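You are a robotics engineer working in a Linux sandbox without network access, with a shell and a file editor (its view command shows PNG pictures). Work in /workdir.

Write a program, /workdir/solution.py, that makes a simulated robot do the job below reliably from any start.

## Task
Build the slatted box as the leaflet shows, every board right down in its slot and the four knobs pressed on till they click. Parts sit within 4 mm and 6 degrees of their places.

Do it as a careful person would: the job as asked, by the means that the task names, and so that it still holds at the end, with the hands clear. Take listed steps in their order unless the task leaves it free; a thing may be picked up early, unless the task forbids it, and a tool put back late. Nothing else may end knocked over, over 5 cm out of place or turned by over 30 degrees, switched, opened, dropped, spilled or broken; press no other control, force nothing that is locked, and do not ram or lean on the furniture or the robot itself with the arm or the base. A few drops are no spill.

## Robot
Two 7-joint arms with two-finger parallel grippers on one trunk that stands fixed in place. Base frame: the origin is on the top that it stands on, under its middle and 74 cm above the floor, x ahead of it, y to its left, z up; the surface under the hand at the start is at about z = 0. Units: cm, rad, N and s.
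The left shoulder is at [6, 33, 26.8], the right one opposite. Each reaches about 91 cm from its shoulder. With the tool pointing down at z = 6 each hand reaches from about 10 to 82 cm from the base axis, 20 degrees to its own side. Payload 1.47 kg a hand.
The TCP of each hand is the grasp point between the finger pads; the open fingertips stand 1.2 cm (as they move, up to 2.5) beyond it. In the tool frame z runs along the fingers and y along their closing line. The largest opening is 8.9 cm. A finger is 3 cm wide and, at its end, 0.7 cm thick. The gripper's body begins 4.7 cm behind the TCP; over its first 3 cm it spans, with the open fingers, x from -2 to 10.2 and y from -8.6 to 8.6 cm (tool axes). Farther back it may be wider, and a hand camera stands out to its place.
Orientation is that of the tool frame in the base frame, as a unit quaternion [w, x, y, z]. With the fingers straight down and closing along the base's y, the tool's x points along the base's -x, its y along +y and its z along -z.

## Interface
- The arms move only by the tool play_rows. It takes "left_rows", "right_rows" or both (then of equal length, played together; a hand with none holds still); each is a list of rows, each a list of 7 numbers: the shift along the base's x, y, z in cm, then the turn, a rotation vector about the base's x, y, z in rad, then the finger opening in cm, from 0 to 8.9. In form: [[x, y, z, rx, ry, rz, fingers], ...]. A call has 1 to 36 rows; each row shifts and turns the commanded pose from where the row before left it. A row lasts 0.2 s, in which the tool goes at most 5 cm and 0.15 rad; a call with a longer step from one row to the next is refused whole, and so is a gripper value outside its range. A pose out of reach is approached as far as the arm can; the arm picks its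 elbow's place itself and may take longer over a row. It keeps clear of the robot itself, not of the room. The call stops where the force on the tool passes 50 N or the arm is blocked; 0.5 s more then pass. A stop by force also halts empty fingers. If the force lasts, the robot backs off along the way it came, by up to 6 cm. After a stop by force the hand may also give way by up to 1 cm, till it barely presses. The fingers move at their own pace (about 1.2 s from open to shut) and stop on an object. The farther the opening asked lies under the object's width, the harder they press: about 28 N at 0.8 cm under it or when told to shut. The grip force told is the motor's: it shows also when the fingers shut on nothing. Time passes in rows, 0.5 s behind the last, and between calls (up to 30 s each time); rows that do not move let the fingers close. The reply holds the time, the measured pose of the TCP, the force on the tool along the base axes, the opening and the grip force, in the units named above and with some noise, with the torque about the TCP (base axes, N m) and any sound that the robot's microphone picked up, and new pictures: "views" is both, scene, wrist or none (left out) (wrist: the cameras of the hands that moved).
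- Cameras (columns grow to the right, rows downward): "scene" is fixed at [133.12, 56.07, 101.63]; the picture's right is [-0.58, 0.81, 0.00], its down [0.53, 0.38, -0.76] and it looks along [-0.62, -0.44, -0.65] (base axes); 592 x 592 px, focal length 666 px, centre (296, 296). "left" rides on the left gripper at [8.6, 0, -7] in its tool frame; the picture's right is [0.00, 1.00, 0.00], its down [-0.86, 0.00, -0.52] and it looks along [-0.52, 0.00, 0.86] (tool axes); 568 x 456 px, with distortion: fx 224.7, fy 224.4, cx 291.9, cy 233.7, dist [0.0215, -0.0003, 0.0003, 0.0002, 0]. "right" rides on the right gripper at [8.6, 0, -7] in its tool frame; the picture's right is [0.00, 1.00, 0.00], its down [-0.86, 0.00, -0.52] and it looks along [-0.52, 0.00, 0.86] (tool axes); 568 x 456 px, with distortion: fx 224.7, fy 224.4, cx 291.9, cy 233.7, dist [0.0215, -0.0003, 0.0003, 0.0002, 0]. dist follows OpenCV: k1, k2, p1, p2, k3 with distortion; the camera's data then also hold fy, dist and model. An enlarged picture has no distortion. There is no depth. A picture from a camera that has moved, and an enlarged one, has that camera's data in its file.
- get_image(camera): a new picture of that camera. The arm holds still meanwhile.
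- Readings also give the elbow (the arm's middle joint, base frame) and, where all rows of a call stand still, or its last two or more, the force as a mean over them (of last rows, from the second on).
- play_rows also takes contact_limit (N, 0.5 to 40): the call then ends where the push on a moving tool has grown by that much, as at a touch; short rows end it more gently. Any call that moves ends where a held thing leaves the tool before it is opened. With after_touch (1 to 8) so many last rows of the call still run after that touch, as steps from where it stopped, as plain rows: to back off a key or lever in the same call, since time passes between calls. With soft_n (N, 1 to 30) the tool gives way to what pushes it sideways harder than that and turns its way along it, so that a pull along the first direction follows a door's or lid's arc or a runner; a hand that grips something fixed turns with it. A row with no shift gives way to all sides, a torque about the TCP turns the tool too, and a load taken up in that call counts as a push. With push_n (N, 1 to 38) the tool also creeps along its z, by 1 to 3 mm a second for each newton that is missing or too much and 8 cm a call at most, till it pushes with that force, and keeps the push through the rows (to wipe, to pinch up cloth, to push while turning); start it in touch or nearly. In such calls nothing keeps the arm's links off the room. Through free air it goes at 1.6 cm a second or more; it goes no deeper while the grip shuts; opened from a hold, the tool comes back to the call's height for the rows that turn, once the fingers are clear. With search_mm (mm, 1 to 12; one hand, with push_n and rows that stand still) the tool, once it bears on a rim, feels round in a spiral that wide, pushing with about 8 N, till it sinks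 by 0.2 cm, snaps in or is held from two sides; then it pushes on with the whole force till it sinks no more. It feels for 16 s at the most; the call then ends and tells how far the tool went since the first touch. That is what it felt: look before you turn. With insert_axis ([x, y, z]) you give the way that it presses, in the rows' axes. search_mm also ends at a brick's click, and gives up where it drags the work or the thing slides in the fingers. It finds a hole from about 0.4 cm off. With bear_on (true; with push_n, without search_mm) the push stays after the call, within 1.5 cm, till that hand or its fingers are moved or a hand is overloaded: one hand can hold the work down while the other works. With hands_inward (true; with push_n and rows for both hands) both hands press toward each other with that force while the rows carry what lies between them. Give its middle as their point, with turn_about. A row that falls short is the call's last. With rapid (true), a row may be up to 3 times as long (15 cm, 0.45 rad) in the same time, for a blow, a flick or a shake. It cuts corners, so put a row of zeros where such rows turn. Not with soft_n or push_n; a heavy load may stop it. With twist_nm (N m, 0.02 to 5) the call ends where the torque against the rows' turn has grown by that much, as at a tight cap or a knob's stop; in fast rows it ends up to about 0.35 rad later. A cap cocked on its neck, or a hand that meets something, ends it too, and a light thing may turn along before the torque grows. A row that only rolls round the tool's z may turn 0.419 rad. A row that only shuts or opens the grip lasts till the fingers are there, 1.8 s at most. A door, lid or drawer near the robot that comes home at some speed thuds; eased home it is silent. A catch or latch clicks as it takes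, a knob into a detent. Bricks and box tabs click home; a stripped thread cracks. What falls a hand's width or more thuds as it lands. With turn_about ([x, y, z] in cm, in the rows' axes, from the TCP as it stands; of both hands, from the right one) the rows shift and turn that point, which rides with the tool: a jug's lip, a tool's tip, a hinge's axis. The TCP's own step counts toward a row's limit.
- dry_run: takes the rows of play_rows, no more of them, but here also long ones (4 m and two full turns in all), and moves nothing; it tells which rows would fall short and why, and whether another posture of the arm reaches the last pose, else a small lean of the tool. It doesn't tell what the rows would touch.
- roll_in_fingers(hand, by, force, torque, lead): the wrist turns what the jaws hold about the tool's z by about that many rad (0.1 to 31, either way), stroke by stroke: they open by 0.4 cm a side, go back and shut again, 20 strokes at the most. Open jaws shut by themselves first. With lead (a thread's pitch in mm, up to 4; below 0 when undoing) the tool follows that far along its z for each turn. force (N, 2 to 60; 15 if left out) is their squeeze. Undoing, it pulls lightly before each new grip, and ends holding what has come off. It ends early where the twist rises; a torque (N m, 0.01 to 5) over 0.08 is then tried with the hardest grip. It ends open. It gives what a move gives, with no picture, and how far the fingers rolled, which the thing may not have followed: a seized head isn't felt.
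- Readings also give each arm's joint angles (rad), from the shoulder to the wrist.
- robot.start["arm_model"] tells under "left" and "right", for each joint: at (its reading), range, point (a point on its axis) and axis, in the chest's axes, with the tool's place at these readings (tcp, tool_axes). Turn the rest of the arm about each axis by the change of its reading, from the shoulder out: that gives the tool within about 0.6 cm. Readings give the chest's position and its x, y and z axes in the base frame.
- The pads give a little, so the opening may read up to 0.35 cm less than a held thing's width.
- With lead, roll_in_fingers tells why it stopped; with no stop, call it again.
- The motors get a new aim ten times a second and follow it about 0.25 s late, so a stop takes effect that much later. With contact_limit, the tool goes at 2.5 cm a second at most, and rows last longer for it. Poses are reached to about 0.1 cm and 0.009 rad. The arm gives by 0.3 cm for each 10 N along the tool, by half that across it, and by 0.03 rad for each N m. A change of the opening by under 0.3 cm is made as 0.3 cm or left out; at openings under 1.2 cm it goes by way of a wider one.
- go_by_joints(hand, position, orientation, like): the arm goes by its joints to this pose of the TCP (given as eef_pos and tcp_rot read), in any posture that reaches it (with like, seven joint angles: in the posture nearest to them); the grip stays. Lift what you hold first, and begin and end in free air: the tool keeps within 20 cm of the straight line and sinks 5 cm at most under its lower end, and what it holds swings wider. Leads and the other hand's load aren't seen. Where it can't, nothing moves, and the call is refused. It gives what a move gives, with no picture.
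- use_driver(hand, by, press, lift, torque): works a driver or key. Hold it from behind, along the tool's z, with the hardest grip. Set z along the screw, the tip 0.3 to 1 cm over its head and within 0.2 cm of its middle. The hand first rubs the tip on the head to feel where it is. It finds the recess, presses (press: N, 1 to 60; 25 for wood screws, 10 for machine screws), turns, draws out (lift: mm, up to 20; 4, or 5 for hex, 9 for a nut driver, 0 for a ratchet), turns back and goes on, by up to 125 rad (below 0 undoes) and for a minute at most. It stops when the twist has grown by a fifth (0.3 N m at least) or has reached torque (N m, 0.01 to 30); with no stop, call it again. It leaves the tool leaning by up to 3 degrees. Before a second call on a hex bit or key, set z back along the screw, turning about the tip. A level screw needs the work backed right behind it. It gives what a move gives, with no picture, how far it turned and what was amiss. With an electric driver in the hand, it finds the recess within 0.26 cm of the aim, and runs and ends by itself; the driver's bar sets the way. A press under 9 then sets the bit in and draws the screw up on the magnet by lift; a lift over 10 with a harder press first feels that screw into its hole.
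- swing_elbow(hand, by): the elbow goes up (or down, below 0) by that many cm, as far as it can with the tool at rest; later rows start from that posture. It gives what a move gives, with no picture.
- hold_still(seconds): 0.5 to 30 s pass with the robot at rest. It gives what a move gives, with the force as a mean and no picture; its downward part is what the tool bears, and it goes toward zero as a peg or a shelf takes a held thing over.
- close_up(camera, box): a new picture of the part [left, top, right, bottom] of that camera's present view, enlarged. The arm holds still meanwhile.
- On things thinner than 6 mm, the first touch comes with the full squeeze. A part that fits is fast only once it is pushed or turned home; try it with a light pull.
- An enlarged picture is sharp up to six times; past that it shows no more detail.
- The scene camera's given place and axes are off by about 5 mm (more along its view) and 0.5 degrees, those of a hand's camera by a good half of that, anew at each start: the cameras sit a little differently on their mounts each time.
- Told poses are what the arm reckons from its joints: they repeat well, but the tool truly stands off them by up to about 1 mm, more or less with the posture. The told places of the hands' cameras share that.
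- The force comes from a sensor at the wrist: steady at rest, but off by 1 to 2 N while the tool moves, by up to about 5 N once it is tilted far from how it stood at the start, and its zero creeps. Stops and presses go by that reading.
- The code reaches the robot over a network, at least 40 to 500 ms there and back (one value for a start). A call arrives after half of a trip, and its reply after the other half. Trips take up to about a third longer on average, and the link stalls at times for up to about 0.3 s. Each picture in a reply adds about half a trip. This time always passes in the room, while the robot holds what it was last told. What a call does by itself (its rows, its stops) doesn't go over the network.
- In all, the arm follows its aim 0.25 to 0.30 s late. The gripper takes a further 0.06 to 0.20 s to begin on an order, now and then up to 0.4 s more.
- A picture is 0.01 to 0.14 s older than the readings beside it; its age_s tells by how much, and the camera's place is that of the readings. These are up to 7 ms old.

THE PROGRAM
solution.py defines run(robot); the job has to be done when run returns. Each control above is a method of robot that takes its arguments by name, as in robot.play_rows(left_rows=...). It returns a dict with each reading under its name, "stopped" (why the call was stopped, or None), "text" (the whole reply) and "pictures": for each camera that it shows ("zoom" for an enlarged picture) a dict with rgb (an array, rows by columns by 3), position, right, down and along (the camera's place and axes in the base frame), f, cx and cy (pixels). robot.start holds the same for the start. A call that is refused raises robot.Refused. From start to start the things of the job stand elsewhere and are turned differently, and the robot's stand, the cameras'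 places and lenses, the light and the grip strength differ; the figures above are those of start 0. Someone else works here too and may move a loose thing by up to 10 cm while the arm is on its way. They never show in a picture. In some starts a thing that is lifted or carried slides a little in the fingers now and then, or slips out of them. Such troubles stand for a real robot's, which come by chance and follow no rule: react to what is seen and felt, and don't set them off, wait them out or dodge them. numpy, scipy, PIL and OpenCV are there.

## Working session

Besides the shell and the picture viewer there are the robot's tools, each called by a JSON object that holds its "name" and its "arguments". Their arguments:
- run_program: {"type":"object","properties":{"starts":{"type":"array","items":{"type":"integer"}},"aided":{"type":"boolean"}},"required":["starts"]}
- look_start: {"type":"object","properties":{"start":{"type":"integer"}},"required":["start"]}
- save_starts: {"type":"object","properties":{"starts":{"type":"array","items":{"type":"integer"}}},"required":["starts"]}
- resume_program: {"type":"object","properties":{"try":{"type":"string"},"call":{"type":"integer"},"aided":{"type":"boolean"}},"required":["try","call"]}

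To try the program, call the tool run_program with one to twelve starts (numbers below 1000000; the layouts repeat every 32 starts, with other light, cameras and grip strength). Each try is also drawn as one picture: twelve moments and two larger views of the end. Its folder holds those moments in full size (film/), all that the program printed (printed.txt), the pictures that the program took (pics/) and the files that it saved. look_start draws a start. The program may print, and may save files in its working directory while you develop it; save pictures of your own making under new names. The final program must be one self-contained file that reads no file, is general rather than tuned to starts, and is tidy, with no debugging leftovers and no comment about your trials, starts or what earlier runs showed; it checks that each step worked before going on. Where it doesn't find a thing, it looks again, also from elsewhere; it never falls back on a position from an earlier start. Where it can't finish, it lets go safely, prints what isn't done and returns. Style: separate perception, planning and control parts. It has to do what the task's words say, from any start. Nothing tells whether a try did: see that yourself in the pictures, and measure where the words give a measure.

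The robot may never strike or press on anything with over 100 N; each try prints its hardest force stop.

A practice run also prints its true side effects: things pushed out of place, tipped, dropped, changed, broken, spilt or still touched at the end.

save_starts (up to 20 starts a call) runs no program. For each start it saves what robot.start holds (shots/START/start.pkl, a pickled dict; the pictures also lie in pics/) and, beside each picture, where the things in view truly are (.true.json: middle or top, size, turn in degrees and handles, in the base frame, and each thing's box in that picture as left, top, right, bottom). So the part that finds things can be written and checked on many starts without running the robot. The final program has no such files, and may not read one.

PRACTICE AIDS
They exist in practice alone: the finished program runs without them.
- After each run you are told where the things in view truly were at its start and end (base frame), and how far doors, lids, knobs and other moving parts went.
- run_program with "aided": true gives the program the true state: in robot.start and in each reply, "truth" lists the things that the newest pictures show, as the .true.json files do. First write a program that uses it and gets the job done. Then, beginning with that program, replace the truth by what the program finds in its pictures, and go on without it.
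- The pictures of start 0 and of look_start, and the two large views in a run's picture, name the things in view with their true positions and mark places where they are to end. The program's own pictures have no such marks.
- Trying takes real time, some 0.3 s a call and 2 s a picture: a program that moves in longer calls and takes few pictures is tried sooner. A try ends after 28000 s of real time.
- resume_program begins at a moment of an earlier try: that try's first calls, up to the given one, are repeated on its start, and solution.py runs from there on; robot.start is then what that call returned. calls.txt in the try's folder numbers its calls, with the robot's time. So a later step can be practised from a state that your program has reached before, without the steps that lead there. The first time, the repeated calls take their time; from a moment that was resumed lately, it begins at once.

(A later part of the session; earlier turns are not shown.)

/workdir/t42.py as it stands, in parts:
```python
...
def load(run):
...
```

{"name": "run_program", "arguments": {"starts": [207,208,209,210,211,212,213,214,215,216,217,218]}}

```text
start 207: the program ran to its end; ended at 681 s after 353 calls; force stops 0; side effects: none; picture: runs/030_start207/film.png
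truly, at the start (base frame, cm): mortised floor board middle [50.1, -4.8, 0.9], turned -159.0 degrees; corner post middle [50.3, 32.4, 6.8], turned 171.0 degrees; corner post middle [51.2, 38.6, 6.8], turned 81.0 degrees; corner post middle [45.1, 39.5, 6.8], turned 171.0 degrees; corner post middle [44.1, 33.4, 6.8], turned -99.0 degrees; side slat middle [59.1, -33.8, 2.8], turned 73.0 degrees; side slat middle [67.2, -36.3, 2.8], turned 73.0 degrees; side slat middle [63.2, -35.1, 2.8], turned 73.0 degrees; side slat middle [55.1, -32.6, 2.8], turned 73.0 degrees; end board middle [42.4, 14.3, 5.4], turned 179.0 degrees; end board middle [42.5, 22.9, 5.4], turned 179.0 degrees; divider board middle [42.4, 18.6, 5.4], turned 179.0 degrees; post knob middle [47.9, -44.9, 1.2], turned -171.0 degrees; post knob middle [47.1, -31.5, 1.2], turned -88.0 degrees; post knob middle [29.0, -21.9, 1.2], turned 57.0 degrees; post knob middle [35.7, -21.9, 1.2], turned -100.0 degrees
truly, at the end (base frame, cm): mortised floor board middle [50.1, -4.8, 0.9], turned -159.0 degrees; corner post middle [62.4, -6.6, 6.4], turned 112.0 degrees; corner post middle [57.9, 4.9, 6.4], turned -159.0 degrees; corner post middle [42.4, -14.4, 6.4], turned 21.0 degrees; corner post middle [37.9, -2.9, 6.4], turned -69.0 degrees; side slat middle [47.8, 1.3, 4.1], turned 21.0 degrees; side slat middle [52.5, -10.8, 4.1], turned 21.0 degrees; side slat middle [52.6, -10.8, 8.7], turned 21.0 degrees; side slat middle [47.9, 1.3, 8.7], turned 21.0 degrees; end board middle [39.9, -8.7, 6.4], turned 111.0 degrees; end board middle [60.4, -0.7, 6.4], turned 111.0 degrees; divider board middle [50.1, -4.7, 5.2], turned 111.0 degrees; post knob middle [57.9, 4.9, 12.4], turned -119.0 degrees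; post knob middle [62.4, -6.6, 12.4], turned -62.0 degrees; post knob middle [42.4, -14.4, 12.4], turned 48.0 degrees; post knob middle [37.9, -2.9, 12.4], turned -79.0 degrees

start 208: the program ran to its end; ended at 803 s after 371 calls; force stops 0; side effects: none; picture: runs/030_start208/film.png
truly, at the start (base frame, cm): mortised floor board middle [48.1, 0.6, 0.9], turned 154.0 degrees; corner post middle [35.9, 27.5, 6.8], turned 165.0 degrees; corner post middle [37.5, 33.5, 6.8], turned 75.0 degrees; corner post middle [31.6, 35.1, 6.8], turned 165.0 degrees; corner post middle [29.9, 29.1, 6.8], turned -105.0 degrees; side slat middle [52.9, -24.6, 2.8], turned 84.0 degrees; side slat middle [61.3, -25.4, 2.8], turned 84.0 degrees; side slat middle [57.1, -25.0, 2.8], turned 84.0 degrees; side slat middle [48.8, -24.2, 2.8], turned 84.0 degrees; end board middle [50.5, 22.4, 5.4], turned 161.0 degrees; end board middle [53.3, 30.5, 5.4], turned 161.0 degrees; divider board middle [51.9, 26.4, 5.4], turned 161.0 degrees; post knob middle [36.7, -39.7, 1.2], turned 150.0 degrees; post knob middle [36.2, -34.3, 1.2], turned 100.0 degrees; post knob middle [36.6, -22.8, 1.2], turned 42.0 degrees; post knob middle [42.9, -19.4, 1.2], turned -10.0 degrees
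truly, at the end (base frame, cm): mortised floor board middle [48.1, 0.6, 0.9], turned 154.0 degrees; corner post middle [35.8, -0.3, 6.4], turned -26.0 degrees; corner post middle [55.0, -9.7, 6.4], turned 64.0 degrees; corner post middle [60.5, 1.5, 6.4], turned 154.0 degrees; corner post middle [41.2, 10.9, 6.4], turned -116.0 degrees; side slat middle [51.0, 6.4, 4.1], turned -26.0 degrees; side slat middle [45.3, -5.2, 4.1], turned -26.0 degrees; side slat middle [45.3, -5.2, 8.7], turned -26.0 degrees; side slat middle [51.0, 6.4, 8.7], turned -26.0 degrees; end board middle [58.0, -4.1, 6.4], turned 64.0 degrees; end board middle [38.3, 5.5, 6.4], turned 64.0 degrees; divider board middle [48.1, 0.6, 5.2], turned 64.0 degrees; post knob middle [41.2, 10.9, 12.4], turned -162.0 degrees; post knob middle [35.8, -0.3, 12.4], turned 155.0 degrees; post knob middle [55.0, -9.7, 12.4], turned 52.0 degrees; post knob middle [60.5, 1.5, 12.4], turned -1.0 degrees

start 209: the program ran to its end; ended at 749 s after 360 calls; force stops 0; side effects: none; picture: runs/030_start209/film.png
truly, at the start (base frame, cm): mortised floor board middle [57.7, -3.4, 0.9], turned -72.0 degrees; corner post middle [61.9, 30.1, 6.8], turned 167.0 degrees; corner post middle [63.3, 36.1, 6.8], turned 77.0 degrees; corner post middle [57.3, 37.5, 6.8], turned 167.0 degrees; corner post middle [55.9, 31.5, 6.8], turned -103.0 degrees; side slat middle [59.6, -36.9, 2.8], turned 89.0 degrees; side slat middle [68.0, -37.0, 2.8], turned 89.0 degrees; side slat middle [63.8, -37.0, 2.8], turned 89.0 degrees; side slat middle [55.4, -36.8, 2.8], turned 89.0 degrees; end board middle [46.2, 19.0, 5.4], turned -178.0 degrees; end board middle [45.9, 27.6, 5.4], turned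 -178.0 degrees; divider board middle [46.1, 23.3, 5.4], turned -178.0 degrees; post knob middle [43.7, -44.5, 1.2], turned 23.0 degrees; post knob middle [42.1, -28.6, 1.2], turned -174.0 degrees; post knob middle [34.2, -34.5, 1.2], turned -6.0 degrees; post knob middle [40.3, -7.9, 1.2], turned -143.0 degrees
truly, at the end (base frame, cm): mortised floor board middle [57.6, -3.4, 0.9], turned -72.0 degrees; corner post middle [66.9, -11.6, 6.4], turned 108.0 degrees; corner post middle [48.5, 4.9, 6.4], turned -72.0 degrees; corner post middle [55.1, -15.4, 6.4], turned 18.0 degrees; corner post middle [60.2, 8.7, 6.4], turned -162.0 degrees; side slat middle [63.8, -1.3, 4.1], turned 108.0 degrees; side slat middle [51.5, -5.4, 4.1], turned -72.0 degrees; side slat middle [51.6, -5.4, 8.7], turned -72.0 degrees; side slat middle [63.9, -1.4, 8.7], turned -72.0 degrees; end board middle [61.2, -13.7, 6.4], turned -162.0 degrees; end board middle [54.3, 7.0, 6.4], turned -162.0 degrees; divider board middle [57.6, -3.4, 5.2], turned -162.0 degrees; post knob middle [66.9, -11.6, 12.4], turned 59.0 degrees; post knob middle [60.2, 8.7, 12.4], turned -148.0 degrees; post knob middle [55.1, -15.4, 12.4], turned 20.0 degrees; post knob middle [48.5, 4.9, 12.4], turned -126.0 degrees

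start 210: the program ran to its end; ended at 785 s after 384 calls; force stops 0; side effects: none; picture: runs/030_start210/film.png
truly, at the start (base frame, cm): mortised floor board middle [56.4, -11.7, 0.9], turned 13.0 degrees; corner post middle [51.9, 28.2, 6.8], turned 149.0 degrees; corner post middle [55.1, 33.5, 6.8], turned 59.0 degrees; corner post middle [49.9, 36.7, 6.8], turned 149.0 degrees; corner post middle [46.6, 31.4, 6.8], turned -121.0 degrees; side slat middle [57.1, -43.6, 2.8], turned 114.0 degrees; side slat middle [64.7, -40.2, 2.8], turned 114.0 degrees; side slat middle [60.9, -41.9, 2.8], turned 114.0 degrees; side slat middle [53.2, -45.3, 2.8], turned 114.0 degrees; end board middle [63.6, 9.5, 5.4], turned -163.0 degrees; end board middle [61.1, 17.7, 5.4], turned -163.0 degrees; divider board middle [62.4, 13.6, 5.4], turned -163.0 degrees; post knob middle [36.4, -46.6, 1.2], turned 173.0 degrees; post knob middle [30.6, -25.6, 1.2], turned 7.0 degrees; post knob middle [55.7, -27.3, 1.2], turned -60.0 degrees; post knob middle [37.3, -29.3, 1.2], turned -41.0 degrees
truly, at the end (base frame, cm): mortised floor board middle [56.4, -11.7, 0.9], turned 13.0 degrees; corner post middle [68.2, -15.4, 6.4], turned 103.0 degrees; corner post middle [47.2, -20.0, 6.4], turned 12.0 degrees; corner post middle [65.5, -3.3, 6.4], turned -167.0 degrees; corner post middle [44.6, -8.0, 6.4], turned -77.0 degrees; side slat middle [55.0, -5.3, 4.1], turned -167.0 degrees; side slat middle [57.7, -18.0, 4.1], turned -167.0 degrees; side slat middle [57.6, -18.0, 8.7], turned -167.0 degrees; side slat middle [55.1, -5.3, 8.7], turned -167.0 degrees; end board middle [67.1, -9.2, 6.4], turned -77.0 degrees; end board middle [45.6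, -14.1, 6.4], turned 103.0 degrees; divider board middle [56.4, -11.7, 5.2], turned 102.0 degrees; post knob middle [68.2, -15.4, 12.4], turned -150.0 degrees; post knob middle [23.3, -24.7, 1.2], turned 4.0 degrees; post knob middle [65.5, -3.3, 12.4], turned -33.0 degrees; post knob middle [44.6, -8.0, 12.4], turned -14.0 degrees
Can't go on: the left arm can't get to [ 12. -22.  18.].
Not done: knob, 1 of 4.

start 211: the program ran to its end; ended at 790 s after 397 calls; force stops 0; side effects: none; picture: runs/030_start211/film.png
truly, at the start (base frame, cm): mortised floor board middle [58.4, -11.4, 0.9], turned 163.0 degrees; corner post middle [63.0, 29.5, 6.8], turned 153.0 degrees; corner post middle [65.8, 35.0, 6.8], turned 63.0 degrees; corner post middle [60.3, 37.8, 6.8], turned 153.0 degrees; corner post middle [57.5, 32.3, 6.8], turned -117.0 degrees; side slat middle [57.4, -35.8, 2.8], turned 83.0 degrees; side slat middle [65.8, -36.8, 2.8], turned 83.0 degrees; side slat middle [61.6, -36.3, 2.8], turned 83.0 degrees; side slat middle [53.3, -35.3, 2.8], turned 83.0 degrees; end board middle [54.6, 5.5, 5.4], turned -164.0 degrees; end board middle [52.3, 13.8, 5.4], turned -164.0 degrees; divider board middle [53.5, 9.6, 5.4], turned -164.0 degrees; post knob middle [35.2, -41.9, 1.2], turned 22.0 degrees; post knob middle [41.9, -29.8, 1.2], turned -130.0 degrees; post knob middle [42.0, -39.2, 1.2], turned 56.0 degrees; post knob middle [39.2, -19.6, 1.2], turned 6.0 degrees
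truly, at the end (base frame, cm): mortised floor board middle [58.4, -11.4, 0.9], turned 163.0 degrees; corner post middle [70.5, -8.7, 6.4], turned 163.0 degrees; corner post middle [46.4, -14.1, 6.4], turned -17.0 degrees; corner post middle [50.1, -2.3, 6.4], turned -108.0 degrees; corner post middle [66.8, -20.5, 6.4], turned 73.0 degrees; side slat middle [60.4, -5.3, 4.1], turned -17.0 degrees; side slat middle [56.5, -17.6, 4.1], turned -18.0 degrees; side slat middle [56.6, -17.6, 8.7], turned -17.0 degrees; side slat middle [60.4, -5.3, 8.7], turned -17.0 degrees; end board middle [68.9, -14.7, 6.4], turned -108.0 degrees; end board middle [47.9, -8.0, 6.4], turned 72.0 degrees; divider board middle [58.5, -11.4, 5.2], turned -107.0 degrees; post knob middle [46.4, -14.1, 12.4], turned 67.0 degrees; post knob middle [66.8, -20.5, 12.4], turned -129.0 degrees; post knob middle [70.5, -8.7, 12.4], turned 97.0 degrees; post knob middle [50.1, -2.3, 12.4], turned 26.0 degrees

start 212: the program ran to its end; ended at 851 s after 411 calls; force stops 0; side effects: none; picture: runs/030_start212/film.png
truly, at the start (base frame, cm): mortised floor board middle [58.0, -1.1, 0.9], turned 158.0 degrees; corner post middle [51.2, 34.9, 6.8], turned -158.0 degrees; corner post middle [48.8, 40.6, 6.8], turned 112.0 degrees; corner post middle [43.1, 38.2, 6.8], turned -158.0 degrees; corner post middle [45.5, 32.5, 6.8], turned -68.0 degrees; side slat middle [59.6, -31.3, 2.8], turned 93.0 degrees; side slat middle [68.0, -30.9, 2.8], turned 93.0 degrees; side slat middle [63.8, -31.1, 2.8], turned 93.0 degrees; side slat middle [55.4, -31.6, 2.8], turned 93.0 degrees; end board middle [60.8, 18.2, 5.4], turned 179.0 degrees; end board middle [60.9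, 26.8, 5.4], turned 179.0 degrees; divider board middle [60.9, 22.5, 5.4], turned 179.0 degrees; post knob middle [44.4, -42.8, 1.2], turned -140.0 degrees; post knob middle [24.1, -24.3, 1.2], turned 163.0 degrees; post knob middle [41.0, -34.6, 1.2], turned -116.0 degrees; post knob middle [42.5, -20.1, 1.2], turned 79.0 degrees
truly, at the end (base frame, cm): mortised floor board middle [58.0, -1.1, 0.9], turned 158.0 degrees; corner post middle [70.2, 0.7, 6.4], turned 159.0 degrees; corner post middle [65.6, -10.8, 6.4], turned 68.0 degrees; corner post middle [50.3, 8.6, 6.4], turned -112.0 degrees; corner post middle [45.8, -2.9, 6.4], turned -22.0 degrees; side slat middle [60.3, 4.9, 4.1], turned -22.0 degrees; side slat middle [55.6, -7.1, 4.1], turned 158.0 degrees; side slat middle [55.6, -7.1, 8.7], turned 158.0 degrees; side slat middle [60.3, 4.9, 8.7], turned 158.0 degrees; end board middle [68.2, -5.1, 6.4], turned -111.0 degrees; end board middle [47.8, 3.0, 6.4], turned 68.0 degrees; divider board middle [58.0, -1.1, 5.2], turned 68.0 degrees; post knob middle [50.3, 8.6, 12.4], turned -84.0 degrees; post knob middle [45.8, -2.9, 12.4], turned 46.0 degrees; post knob middle [65.6, -10.8, 12.4], turned -90.0 degrees; post knob middle [70.2, 0.7, 12.4], turned 118.0 degrees

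start 213: the program ran to its end; ended at 793 s after 377 calls; force stops 0; side effects: none; picture: runs/030_start213/film.png
truly, at the start (base frame, cm): mortised floor board middle [49.7, 5.5, 0.9], turned 7.0 degrees; corner post middle [67.7, 41.8, 6.8], turned -157.0 degrees; corner post middle [65.3, 47.5, 6.8], turned 113.0 degrees; corner post middle [59.6, 45.1, 6.8], turned -157.0 degrees; corner post middle [62.0, 39.4, 6.8], turned -67.0 degrees; side slat middle [58.2, -30.7, 2.8], turned 114.0 degrees; side slat middle [65.8, -27.2, 2.8], turned 114.0 degrees; side slat middle [62.0, -29.0, 2.8], turned 114.0 degrees; side slat middle [54.3, -32.4, 2.8], turned 114.0 degrees; end board middle [61.0, 22.3, 5.4], turned 154.0 degrees; end board middle [64.8, 30.0, 5.4], turned 154.0 degrees; divider board middle [62.9, 26.1, 5.4], turned 154.0 degrees; post knob middle [28.3, -37.1, 1.2], turned -165.0 degrees; post knob middle [41.8, -20.0, 1.2], turned 96.0 degrees; post knob middle [40.7, -27.7, 1.2], turned -21.0 degrees; post knob middle [40.2, -14.3, 1.2], turned -7.0 degrees
truly, at the end (base frame, cm): mortised floor board middle [49.7, 5.5, 0.9], turned 7.0 degrees; corner post middle [38.4, 10.4, 6.4], turned -84.0 degrees; corner post middle [61.1, 0.6, 6.4], turned 97.0 degrees; corner post middle [39.8, -1.9, 6.4], turned 7.0 degrees; corner post middle [59.6, 12.9, 6.4], turned -173.0 degrees; side slat middle [49.0, 11.9, 4.1], turned -173.0 degrees; side slat middle [50.5, -0.9, 4.1], turned -173.0 degrees; side slat middle [50.6, -0.9, 8.7], turned -173.0 degrees; side slat middle [49.1, 11.9, 8.7], turned -173.0 degrees; end board middle [60.6, 6.8, 6.4], turned 97.0 degrees; end board middle [38.8, 4.1, 6.4],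 turned 97.0 degrees; divider board middle [49.7, 5.5, 5.2], turned 96.0 degrees; post knob middle [38.4, 10.4, 12.4], turned -99.0 degrees; post knob middle [59.6, 12.9, 12.4], turned 128.0 degrees; post knob middle [39.8, -1.9, 12.4], turned 9.0 degrees; post knob middle [61.1, 0.6, 12.4], turned 10.0 degrees

start 214: the program ran to its end; ended at 841 s after 404 calls; force stops 0; side effects: none; picture: runs/030_start214/film.png
truly, at the start (base frame, cm): mortised floor board middle [51.7, 0.2, 0.9], turned 64.0 degrees; corner post middle [48.2, 36.4, 6.8], turned 141.0 degrees; corner post middle [52.1, 41.3, 6.8], turned 51.0 degrees; corner post middle [47.2, 45.1, 6.8], turned 141.0 degrees; corner post middle [43.4, 40.3, 6.8], turned -129.0 degrees; side slat middle [59.2, -30.8, 2.8], turned 104.0 degrees; side slat middle [67.4, -28.7, 2.8], turned 104.0 degrees; side slat middle [63.3, -29.7, 2.8], turned 104.0 degrees; side slat middle [55.2, -31.8, 2.8], turned 104.0 degrees; end board middle [65.0, 22.6, 5.4], turned -164.0 degrees; end board middle [62.7, 30.9, 5.4], turned -164.0 degrees; divider board middle [63.8, 26.8, 5.4], turned -164.0 degrees; post knob middle [48.9, -45.2, 1.2], turned 169.0 degrees; post knob middle [43.3, -34.1, 1.2], turned -160.0 degrees; post knob middle [38.1, -23.3, 1.2], turned 146.0 degrees; post knob middle [48.3, -23.2, 1.2], turned 11.0 degrees
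truly, at the end (base frame, cm): mortised floor board middle [51.7, 0.2, 0.9], turned 64.0 degrees; corner post middle [52.5, -12.1, 6.4], turned 64.0 degrees; corner post middle [50.9, 12.6, 6.4], turned -116.0 degrees; corner post middle [41.4, -6.6, 6.4], turned -26.0 degrees; corner post middle [62.0, 7.1, 6.4], turned 154.0 degrees; side slat middle [57.6, -2.6, 4.1], turned -116.0 degrees; side slat middle [45.9, 3.1, 4.1], turned -116.0 degrees; side slat middle [46.0, 3.2, 8.7], turned -116.0 degrees; side slat middle [57.6, -2.6, 8.7], turned -116.0 degrees; end board middle [56.5, 10.1, 6.4], turned 154.0 degrees; end board middle [46.9, -9.6, 6.4], turned 153.0 degrees; divider board middle [51.7, 0.2, 5.2], turned 154.0 degrees; post knob middle [52.5, -12.1, 12.4], turned -159.0 degrees; post knob middle [41.4, -6.6, 12.4], turned -114.0 degrees; post knob middle [62.0, 7.1, 12.4], turned 177.0 degrees; post knob middle [50.9, 12.6, 12.4], turned 48.0 degrees

start 215: the program ran to its end; ended at 805 s after 374 calls; force stops 0; side effects: none; picture: runs/030_start215/film.png
truly, at the start (base frame, cm): mortised floor board middle [46.9, -3.7, 0.9], turned 88.0 degrees; corner post middle [64.4, 33.3, 6.8], turned -149.0 degrees; corner post middle [61.1, 38.6, 6.8], turned 121.0 degrees; corner post middle [55.8, 35.4, 6.8], turned -149.0 degrees; corner post middle [59.1, 30.1, 6.8], turned -59.0 degrees; side slat middle [48.5, -36.3, 2.8], turned 58.0 degrees; side slat middle [55.7, -40.7, 2.8], turned 58.0 degrees; side slat middle [52.1, -38.5, 2.8], turned 58.0 degrees; side slat middle [45.0, -34.1, 2.8], turned 58.0 degrees; end board middle [55.9, 13.2, 5.4], turned 172.0 degrees; end board middle [57.2, 21.7,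 5.4], turned 172.0 degrees; divider board middle [56.5, 17.5, 5.4], turned 172.0 degrees; post knob middle [33.7, -38.8, 1.2], turned -35.0 degrees; post knob middle [25.0, -25.1, 1.2], turned -83.0 degrees; post knob middle [30.8, -27.8, 1.2], turned 43.0 degrees; post knob middle [35.5, -21.6, 1.2], turned -79.0 degrees
truly, at the end (base frame, cm): mortised floor board middle [46.9, -3.7, 0.9], turned 88.0 degrees; corner post middle [41.0, 7.2, 6.4], turned -92.0 degrees; corner post middle [52.7, -14.6, 6.4], turned 88.0 degrees; corner post middle [53.4, 6.8, 6.4], turned 178.0 degrees; corner post middle [40.3, -14.2, 6.4], turned -2.0 degrees; side slat middle [53.3, -3.9, 4.1], turned 88.0 degrees; side slat middle [40.4, -3.5, 4.1], turned 88.0 degrees; side slat middle [40.4, -3.6, 8.7], turned 88.0 degrees; side slat middle [53.3, -3.9, 8.7], turned 88.0 degrees; end board middle [47.3, 7.2, 6.4], turned 178.0 degrees; end board middle [46.5, -14.7, 6.4], turned 178.0 degrees; divider board middle [46.9, -3.7, 5.2], turned 178.0 degrees; post knob middle [41.0, 7.2, 12.4], turned 47.0 degrees; post knob middle [40.3, -14.2, 12.4], turned -20.0 degrees; post knob middle [52.7, -14.6, 12.4], turned 70.0 degrees; post knob middle [53.4, 6.8, 12.4], turned -50.0 degrees

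start 216: the program ran to its end; ended at 376 s after 152 calls; force stops 0; side effects: sc post1 on the floor; picture: runs/030_start216/film.png
truly, at the start (base frame, cm): mortised floor board middle [56.1, -17.6, 0.9], turned -173.0 degrees; corner post middle [65.4, 23.2, 6.8], turned 175.0 degrees; corner post middle [65.9, 29.4, 6.8], turned 85.0 degrees; corner post middle [59.7, 29.9, 6.8], turned 175.0 degrees; corner post middle [59.2, 23.7, 6.8], turned -95.0 degrees; side slat middle [58.6, -45.0, 2.8], turned 116.0 degrees; side slat middle [66.2, -41.2, 2.8], turned 116.0 degrees; side slat middle [62.4, -43.1, 2.8], turned 116.0 degrees; side slat middle [54.9, -46.8, 2.8], turned 116.0 degrees; end board middle [60.1, 2.9, 5.4], turned 174.0 degrees; end board middle [61.0, 11.5, 5.4], turned 174.0 degrees; divider board middle [60.6, 7.2, 5.4], turned 174.0 degrees; post knob middle [34.0, -60.2, 1.2], turned -160.0 degrees; post knob middle [37.2, -49.2, 1.2], turned 22.0 degrees; post knob middle [25.6, -40.8, 1.2], turned 86.0 degrees; post knob middle [43.7, -33.1, 1.2], turned -124.0 degrees
truly, at the end (base frame, cm): mortised floor board middle [56.1, -17.6, 0.9], turned -173.0 degrees; corner post middle [65.4, 23.2, 6.8], turned 176.0 degrees; corner post middle [115.3, 9.4, -72.7], turned 137.0 degrees; corner post middle [65.9, -10.2, 6.4], turned -173.0 degrees; corner post middle [46.1, -25.0, 6.4], turned 7.0 degrees; side slat middle [58.6, -45.0, 2.8], turned 116.0 degrees; side slat middle [66.2, -41.2, 2.8], turned 116.0 degrees; side slat middle [62.4, -43.1, 2.8], turned 116.0 degrees; side slat middle [54.9, -46.8, 2.8], turned 116.0 degrees; end board middle [60.1, 2.9, 5.4], turned 174.0 degrees; end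 board middle [61.0, 11.5, 5.4], turned 174.0 degrees; divider board middle [60.6, 7.2, 5.4], turned 174.0 degrees; post knob middle [34.0, -60.2, 1.2], turned -160.0 degrees; post knob middle [37.2, -49.2, 1.2], turned 22.0 degrees; post knob middle [25.6, -40.8, 1.2], turned 86.0 degrees; post knob middle [43.7, -33.1, 1.2], turned -124.0 degrees
Can't go on: the post that has fallen can't be found.
Not done: post, 2 of 4.
Not done: divider, 1 of 1.
Not done: end board, 2 of 2.
Not done: green slat, 2 of 2.
Not done: cream slat, 2 of 2.
Not done: knob, 4 of 4.

start 217: the program ran to its end; ended at 808 s after 361 calls; force stops 0; side effects: none; picture: runs/030_start217/film.png
truly, at the start (base frame, cm): mortised floor board middle [54.9, 2.8, 0.9], turned 104.0 degrees; corner post middle [56.4, 44.5, 6.8], turned 148.0 degrees; corner post middle [59.7, 49.8, 6.8], turned 58.0 degrees; corner post middle [54.4, 53.1, 6.8], turned 148.0 degrees; corner post middle [51.2, 47.8, 6.8], turned -122.0 degrees; side slat middle [55.6, -27.1, 2.8], turned 120.0 degrees; side slat middle [62.9, -22.9, 2.8], turned 120.0 degrees; side slat middle [59.2, -25.0, 2.8], turned 120.0 degrees; side slat middle [51.9, -29.2, 2.8], turned 120.0 degrees; end board middle [61.1, 26.7, 5.4], turned 175.0 degrees; end board middle [61.9, 35.2, 5.4], turned 175.0 degrees; divider board middle [61.5, 30.9, 5.4], turned 175.0 degrees; post knob middle [27.8, -28.2, 1.2], turned 119.0 degrees; post knob middle [42.4, -17.9, 1.2], turned 102.0 degrees; post knob middle [40.6, -22.9, 1.2], turned 174.0 degrees; post knob middle [37.0, -7.0, 1.2], turned 177.0 degrees
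truly, at the end (base frame, cm): mortised floor board middle [54.8, 2.9, 0.9], turned 104.0 degrees; corner post middle [58.2, 14.7, 6.4], turned -166.0 degrees; corner post middle [46.2, 11.7, 6.4], turned -75.0 degrees; corner post middle [51.4, -9.0, 6.4], turned 14.0 degrees; corner post middle [63.4, -6.0, 6.4], turned 104.0 degrees; side slat middle [61.1, 4.5, 4.1], turned 104.0 degrees; side slat middle [48.5, 1.3, 4.1], turned -76.0 degrees; side slat middle [48.6, 1.2, 8.7], turned -76.0 degrees; side slat middle [61.0, 4.4, 8.7], turned -76.0 degrees; end board middle [57.6, -7.8, 6.4], turned -166.0 degrees; end board middle [52.0, 13.5, 6.4], turned -166.0 degrees; divider board middle [54.8, 2.8, 5.2], turned -166.0 degrees; post knob middle [51.4, -9.0, 12.4], turned 132.0 degrees; post knob middle [58.2, 14.7, 12.4], turned 139.0 degrees; post knob middle [63.4, -6.0, 12.4], turned -175.0 degrees; post knob middle [46.2, 11.7, 12.4], turned -164.0 degrees

start 218: the program ran to its end; ended at 771 s after 355 calls; force stops 0; side effects: none; picture: runs/030_start218/film.png
truly, at the start (base frame, cm): mortised floor board middle [54.7, -14.1, 0.9], turned 148.0 degrees; corner post middle [55.8, 21.0, 6.8], turned 148.0 degrees; corner post middle [59.1, 26.2, 6.8], turned 58.0 degrees; corner post middle [53.9, 29.6, 6.8], turned 148.0 degrees; corner post middle [50.6, 24.3, 6.8], turned -122.0 degrees; side slat middle [57.5, -43.9, 2.8], turned 126.0 degrees; side slat middle [64.4, -39.0, 2.8], turned 126.0 degrees; side slat middle [61.0, -41.4, 2.8], turned 126.0 degrees; side slat middle [54.1, -46.3, 2.8], turned 126.0 degrees; end board middle [53.5, 4.1, 5.4], turned -180.0 degrees; end board middle [53.5, 12.7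, 5.4], turned -180.0 degrees; divider board middle [53.5, 8.4, 5.4], turned -180.0 degrees; post knob middle [27.7, -41.7, 1.2], turned -14.0 degrees; post knob middle [39.0, -51.3, 1.2], turned -161.0 degrees; post knob middle [41.4, -33.3, 1.2], turned -147.0 degrees; post knob middle [33.2, -37.0, 1.2], turned 175.0 degrees
truly, at the end (base frame, cm): mortised floor board middle [54.7, -14.1, 0.9], turned 148.0 degrees; corner post middle [67.1, -14.5, 6.4], turned 149.0 degrees; corner post middle [42.4, -13.8, 6.4], turned -32.0 degrees; corner post middle [48.9, -3.3, 6.4], turned -122.0 degrees; corner post middle [60.6, -25.0, 6.4], turned 58.0 degrees; side slat middle [58.1, -8.6, 4.1], turned 148.0 degrees; side slat middle [51.3, -19.7, 4.1], turned 148.0 degrees; side slat middle [51.3, -19.7, 8.7], turned 149.0 degrees; side slat middle [58.1, -8.6, 8.7], turned 148.0 degrees; end board middle [64.1, -19.8, 6.4], turned -122.0 degrees; end board middle [45.4, -8.3, 6.4], turned 58.0 degrees; divider board middle [54.7, -14.1, 5.2], turned -122.0 degrees; post knob middle [42.4, -13.8, 12.4], turned 42.0 degrees; post knob middle [67.1, -14.5, 12.4], turned -117.0 degrees; post knob middle [48.9, -3.3, 12.4], turned -116.0 degrees; post knob middle [60.6, -25.0, 12.4], turned -169.0 degrees
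```

```bash
cd /workdir && cat pz.py; ls runs/030_start216; cut -c1-140 runs/030_start216/calls.txt | sed -n 60,152p | tr '\n' ';'; echo; ls runs/030_start216/pics | grep png | tr '\n' ' '
```

```text
import sys,glob,cv2,numpy as np
fs=sorted(glob.glob(f'runs/{sys.argv[1]}/pics/*_zoom.png'))
a,b=int(sys.argv[2]),int(sys.argv[3]); w=int(sys.argv[4]) if len(sys.argv)>4 else 320
ims=[]
for f in fs:
    n=int(f.split('/')[-1][:3])
    if a<=n<=b:
        im=cv2.resize(cv2.imread(f),(w,int(w*.8)),interpolation=cv2.INTER_AREA); cv2.putText(im,str(n),(5,20),0,.6,(0,0,255),2); ims.append(im)
n=min(1280//w,len(ims))
while len(ims)%n: ims.append(ims[0]*0)
cv2.imwrite('pics/pv.png',np.vstack([np.hstack(ims[i:i+n]) for i in range(0,len(ims),n)]))
calls.txt
film
film.png
pics
printed.txt
solution.py
60 158.9 s play_rows;61 160.4 s play_rows;62 163.3 s play_rows;63 163.6 s close_up;64 164.3 s close_up;65 173.6 s play_rows;66 176.3 s play_rows;67 180.7 s play_rows;68 181.0 s close_up;69 185.3 s play_rows;70 188.6 s play_rows;71 190.3 s play_rows;72 193.6 s play_rows;73 197.3 s play_rows;74 197.7 s close_up;75 198.4 s close_up;76 201.5 s play_rows;77 201.9 s close_up;78 202.6 s close_up;79 204.8 s play_rows;80 208.3 s play_rows;81 209.8 s play_rows;82 212.8 s play_rows;83 217.0 s play_rows;84 220.1 s play_rows;85 221.3 s swing_elbow;86 225.2 s play_rows;87 225.6 s close_up;88 229.0 s play_rows;89 232.3 s play_rows;90 234.0 s play_rows;91 237.3 s play_rows;92 241.0 s play_rows;93 244.9 s play_rows;94 245.3 s close_up;95 246.0 s close_up;96 249.1 s play_rows;97 249.5 s close_up;98 250.3 s close_up;99 252.5 s play_rows;100 255.9 s play_rows;101 257.4 s play_rows;102 260.3 s play_rows;103 261.8 s play_rows;104 262.2 s close_up;105 263.0 s close_up;106 271.6 s play_rows;107 273.0 s swing_elbow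;108 276.7 s play_rows;109 277.1 s close_up;110 280.5 s play_rows;111 283.8 s play_rows;112 285.5 s play_rows;113 287.7 s play_rows;114 289.7 s play_rows;115 293.3 s play_rows;116 293.7 s close_up;117 297.4 s play_rows;118 300.7 s play_rows;119 301.0 s close_up;120 301.6 s close_up;121 307.9 s play_rows;122 311.7 s play_rows;123 312.1 s close_up;124 315.6 s play_rows;125 319.1 s play_rows;126 319.5 s close_up;127 320.0 s close_up;128 325.0 s play_rows;129 325.3 s close_up;130 328.8 s play_rows;131 329.2 s close_up;132 329.7 s close_up;133 335.0 s play_rows;134 336.4 s swing_elbow;135 336.8 s close_up;136 339.6 s play_rows;137 340.0 s close_up;138 340.5 s close_up;139 346.5 s play_rows;140 346.9 s close_up;141 350.8 s play_rows;142 351.1 s close_up;143 351.7 s close_up;144 358.4 s play_rows;145 358.8 s close_up;146 362.9 s play_rows;147 363.3 s close_up;148 363.8 s close_up;149 369.9 s play_rows;150 371.2 s swing_elbow;151 372.9 s play_rows;152 375.9 s go_by_joints;
000_left.png 000_right.png 000_scene.png 005_zoom.png 008_zoom.png 014_zoom.png 016_zoom.png 019_zoom.png 026_zoom.png 028_zoom.png 031_zoom.png 032_zoom.png 035_zoom.png 036_zoom.png 045_zoom.png 046_zoom.png 049_zoom.png 050_zoom.png 063_zoom.png 072_zoom.png 073_zoom.png 075_zoom.png 076_zoom.png 082_zoom.png 084_zoom.png 089_zoom.png 097_zoom.png 098_zoom.png 100_zoom.png 101_zoom.png 112_zoom.png 121_zoom.png 122_zoom.png 124_zoom.png 125_zoom.png 132_zoom.png 133_zoom.png 138_zoom.png 146_zoom.png 149_zoom.png 150_zoom.png 154_zoom.png 157_zoom.png 158_zoom.png 160_zoom.png 163_zoom.png 164_zoom.png 167_zoom.png 169_zoom.png 170_zoom.png 173_zoom.png 175_zoom.png 176_zoom.png 178_zoom.png 180_zoom.png 181_zoom.png 
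```

View /workdir/runs/030_start216/film.png

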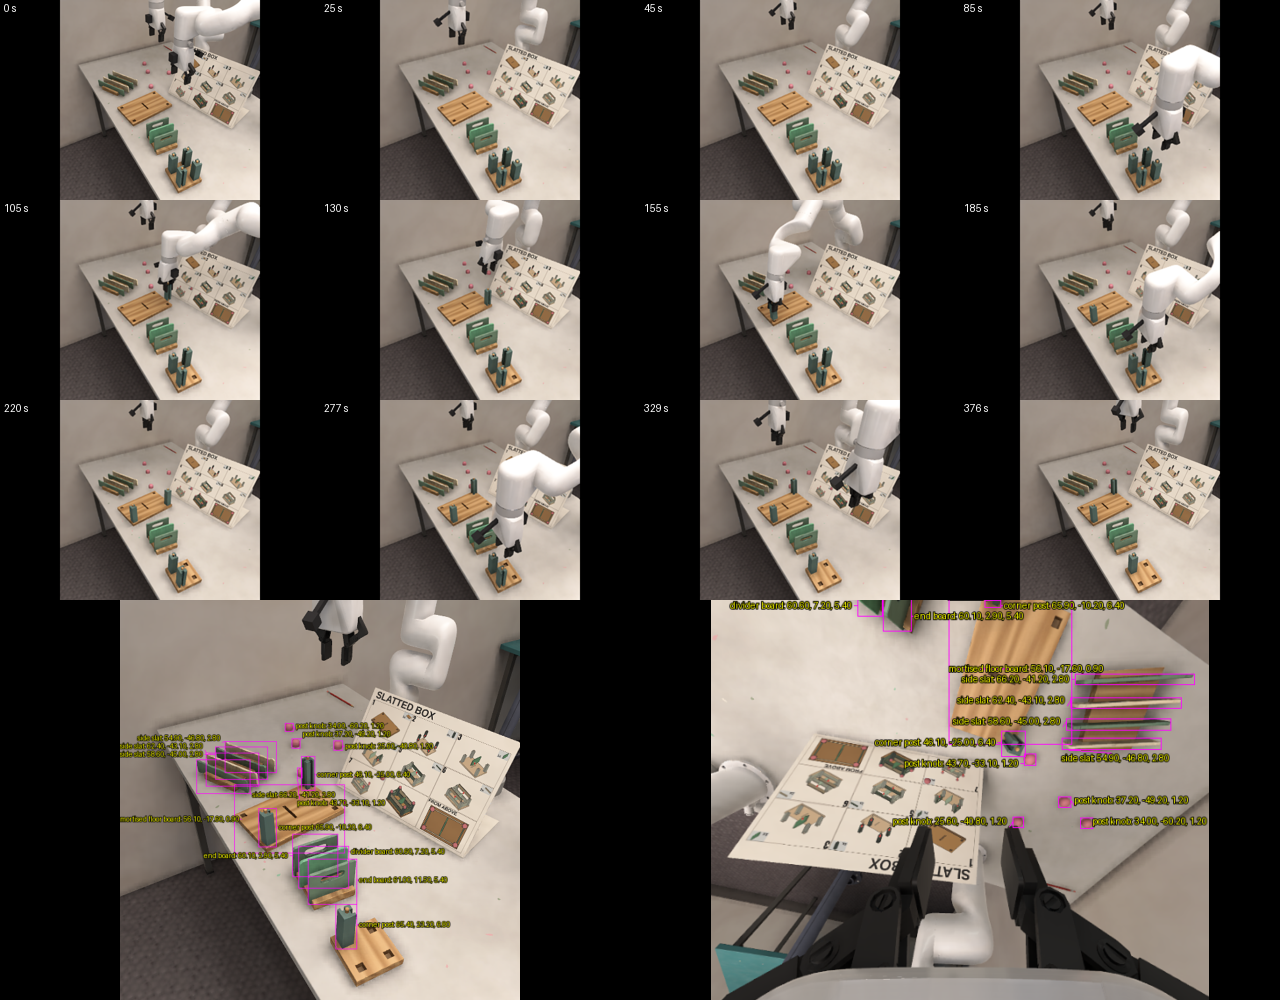

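```bash
cd /workdir && cut -c1-140 runs/030_start210/calls.txt | sed -n 270,384p | sed 's/play_rows/p/; s/close_up/c/; s/ s / /' | tr '\n' ';'; echo; ls runs/030_start210/pics | grep zoom.png | tail -50 | tr '\n' ' '
```

```text
270 543.9 p;271 545.1 p;272 547.7 p;273 549.5 p;274 551.4 p;275 552.8 p;276 554.0 p;277 558.0 p;278 560.6 p;279 560.7 c;280 563.4 p;281 566.4 p;282 567.9 p;283 571.1 p;284 573.0 p;285 576.2 p;286 576.3 c;287 577.2 c;288 579.6 p;289 582.7 p;290 584.0 p;291 585.6 p;292 587.2 p;293 588.4 p;294 591.3 p;295 593.1 p;296 594.9 p;297 596.3 p;298 597.5 p;299 601.3 p;300 601.4 c;301 604.1 p;302 607.1 p;303 608.5 p;304 611.7 p;305 614.4 p;306 616.0 p;307 616.1 c;308 616.8 c;309 619.1 p;310 622.0 p;311 623.3 p;312 624.9 p;313 626.3 p;314 627.5 p;315 630.2 p;316 632.0 p;317 633.8 p;318 635.2 p;319 636.5 p;320 641.2 p;321 642.1 swing_elbow;322 645.6 p;323 646.5 swing_elbow;324 649.7 p;325 650.8 swing_elbow;326 650.9 c;327 653.6 p;328 656.6 p;329 658.1 p;330 659.7 p;331 662.3 p;332 664.1 p;333 667.4 p;334 670.6 p;335 671.7 swing_elbow;336 674.5 p;337 675.7 swing_elbow;338 675.7 c;339 678.9 p;340 679.8 swing_elbow;341 683.0 p;342 684.3 swing_elbow;343 684.4 c;344 684.5 c;345 691.4 p;346 694.2 p;347 695.5 swing_elbow;348 695.6 c;349 698.7 p;350 699.8 swing_elbow;351 702.8 p;352 704.1 swing_elbow;353 704.1 c;354 704.3 c;355 728.0 p;356 728.9 swing_elbow;357 731.4 p;358 733.2 p;359 736.6 p;360 738.0 swing_elbow;361 741.3 p;362 742.5 swing_elbow;363 743.3 p;364 744.5 p;365 747.2 go_by_joints;366 748.7 p;367 751.8 p;368 752.9 swing_elbow;369 755.7 p;370 756.9 swing_elbow;371 757.7 p;372 758.9 p;373 761.7 go_by_joints;374 763.2 p;375 766.2 p;376 767.5 swing_elbow;377 770.4 p;378 771.6 swing_elbow;379 772.5 p;380 775.7 p;381 779.1 p;382 780.8 swing_elbow;383 782.8 p;384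 784.6 go_by_joints;
200_zoom.png 201_zoom.png 203_zoom.png 204_zoom.png 210_zoom.png 211_zoom.png 217_zoom.png 225_zoom.png 226_zoom.png 228_zoom.png 229_zoom.png 235_zoom.png 236_zoom.png 238_zoom.png 246_zoom.png 247_zoom.png 249_zoom.png 250_zoom.png 255_zoom.png 256_zoom.png 259_zoom.png 266_zoom.png 267_zoom.png 269_zoom.png 270_zoom.png 275_zoom.png 276_zoom.png 279_zoom.png 285_zoom.png 286_zoom.png 288_zoom.png 289_zoom.png 295_zoom.png 296_zoom.png 298_zoom.png 307_zoom.png 308_zoom.png 324_zoom.png 331_zoom.png 332_zoom.png 346_zoom.png 353_zoom.png 354_zoom.png 373_zoom.png 386_zoom.png 391_zoom.png 392_zoom.png 397_zoom.png 402_zoom.png 403_zoom.png 
```

View /workdir/runs/030_start210/film.png

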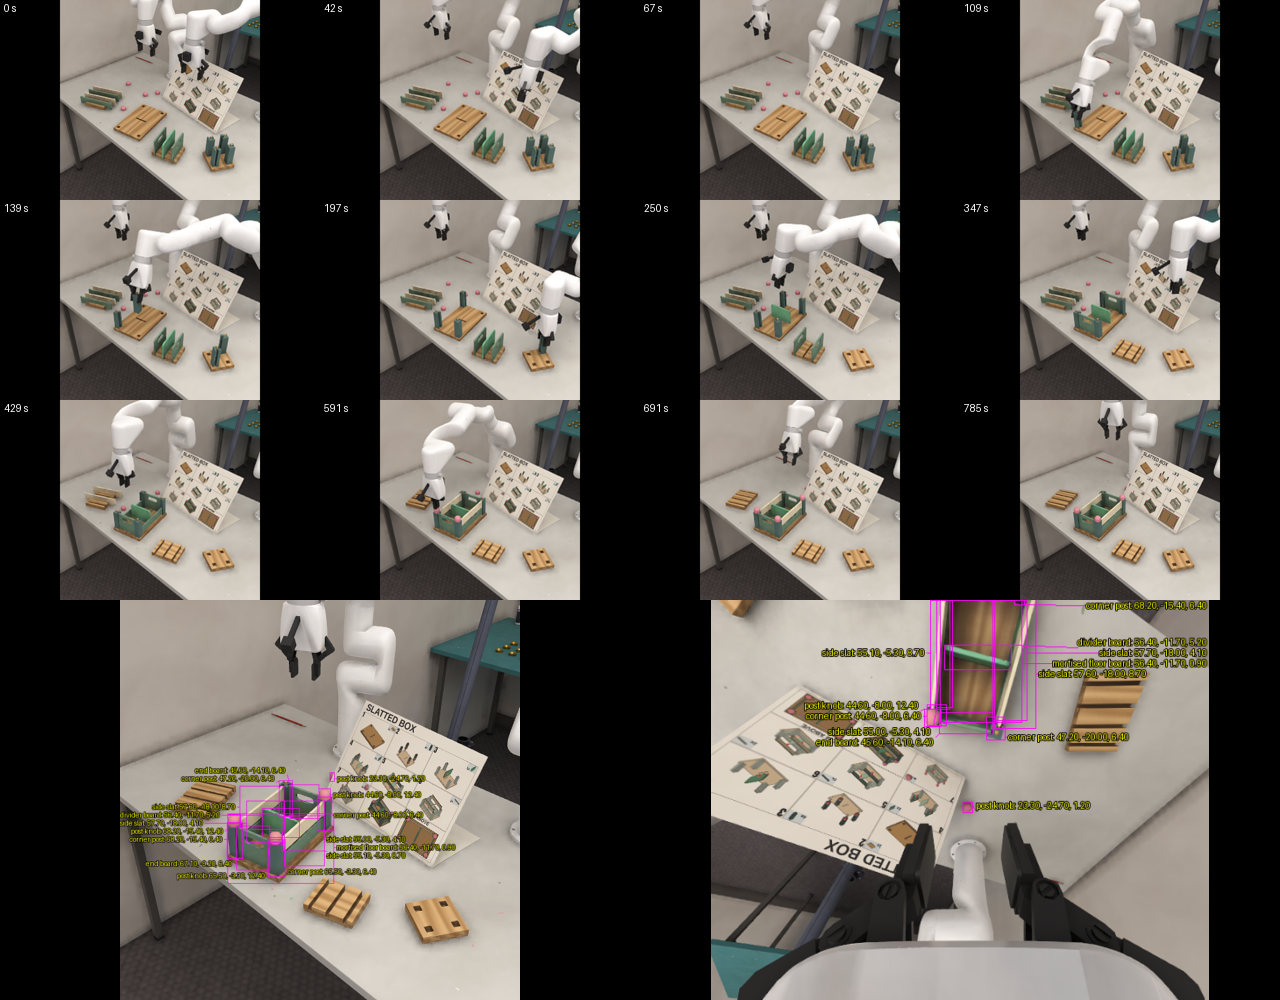

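```bash
cd /workdir && python pz.py 030_start210 373 403 420; cat tplan.py | head -50; python - <<'E'
import pickle
L=pickle.load(open('/workdir/leaflets.pkl','rb')); print(type(L)); print(L[18] if not isinstance(L,dict) or 18 in L else list(L)[:5])
E
```

```text
from dv import *
import sys
L=pickle.load(open('leaflets.pkl','rb'))
import glob,re
for d in sorted(glob.glob('runs/0[1-9]*_start*/log.txt')):
    m=re.findall(r'fit leaflet.*at \[(.*?)\] (\S+)',open(d).read())
    if m: L[int(d.split('start')[1].split('/')[0])%32]=frame([float(v) for v in m[-1][0].split(',')],float(m[-1][1]))
for s in [int(a) for a in sys.argv[1:]]:
    W=stats.world(s)+[Thing('leaflet',L[s])]; fl=[t for t in W if t.kind=='floor'][0]; o='%2d'%s; t0=time.time()
    slots=[]
    for t in W:
        if t.kind=='knob': t.seat=table_seat(t.pose)
        elif t.kind in SYMMETRY:
            h=Thing('x',frame(),SHAPES['floor']); t.seat=Seat(t.kind,t.pose,h,1.5,FITTING_TURNS[t.kind]); slots.append(t.seat)
    for kind,depth,places in STEPS:
        seats=[Seat(kind,p,fl,depth,SYMMETRY[kind]) for p in places]; o+=' |'
        for _ in range(9):
            parts=[t for t in W if t.kind==kind and t.seat not in seats]
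            unf=[q for q in seats if all(t.seat is not q for t in W)]
            if not unf: break
            free=[q for q in slots+seats if q.kind==kind and not occupants(q,[t for t in W if t.kind==kind])]
            tr=next_transfer(W,parts,unf,free)
            if not tr: o+=' FAIL'; break
            c,turn=best_turn(tr.side,kind,tr.grasp,tr.seat.pose,tr.seat.turns,[t for t in W if t is not tr.part])
            tr.part.pose=tr.seat.pose@frame(yaw=turn); tr.part.seat=tr.seat
            o+=' %s%d%s'%(tr.side[0],round(tilt_of(tr.grasp.pose)),'' if tr.seat in seats else '*')
            if tr.cost>8: o+='(%.0f)'%tr.cost
    print(o,'%.0fs'%(time.time()-t0),flush=True)
<class 'dict'>
[[ 9.93307655e-01  1.15497113e-01  5.64629432e-04  3.42912280e+01]
 [-1.15496725e-01  9.93307630e-01 -6.77747614e-04 -2.64731347e-02]
 [-6.39128616e-04  6.07999043e-04  9.99999611e-01 -2.96015271e-02]
 [ 0.00000000e+00  0.00000000e+00  0.00000000e+00  1.00000000e+00]]
```

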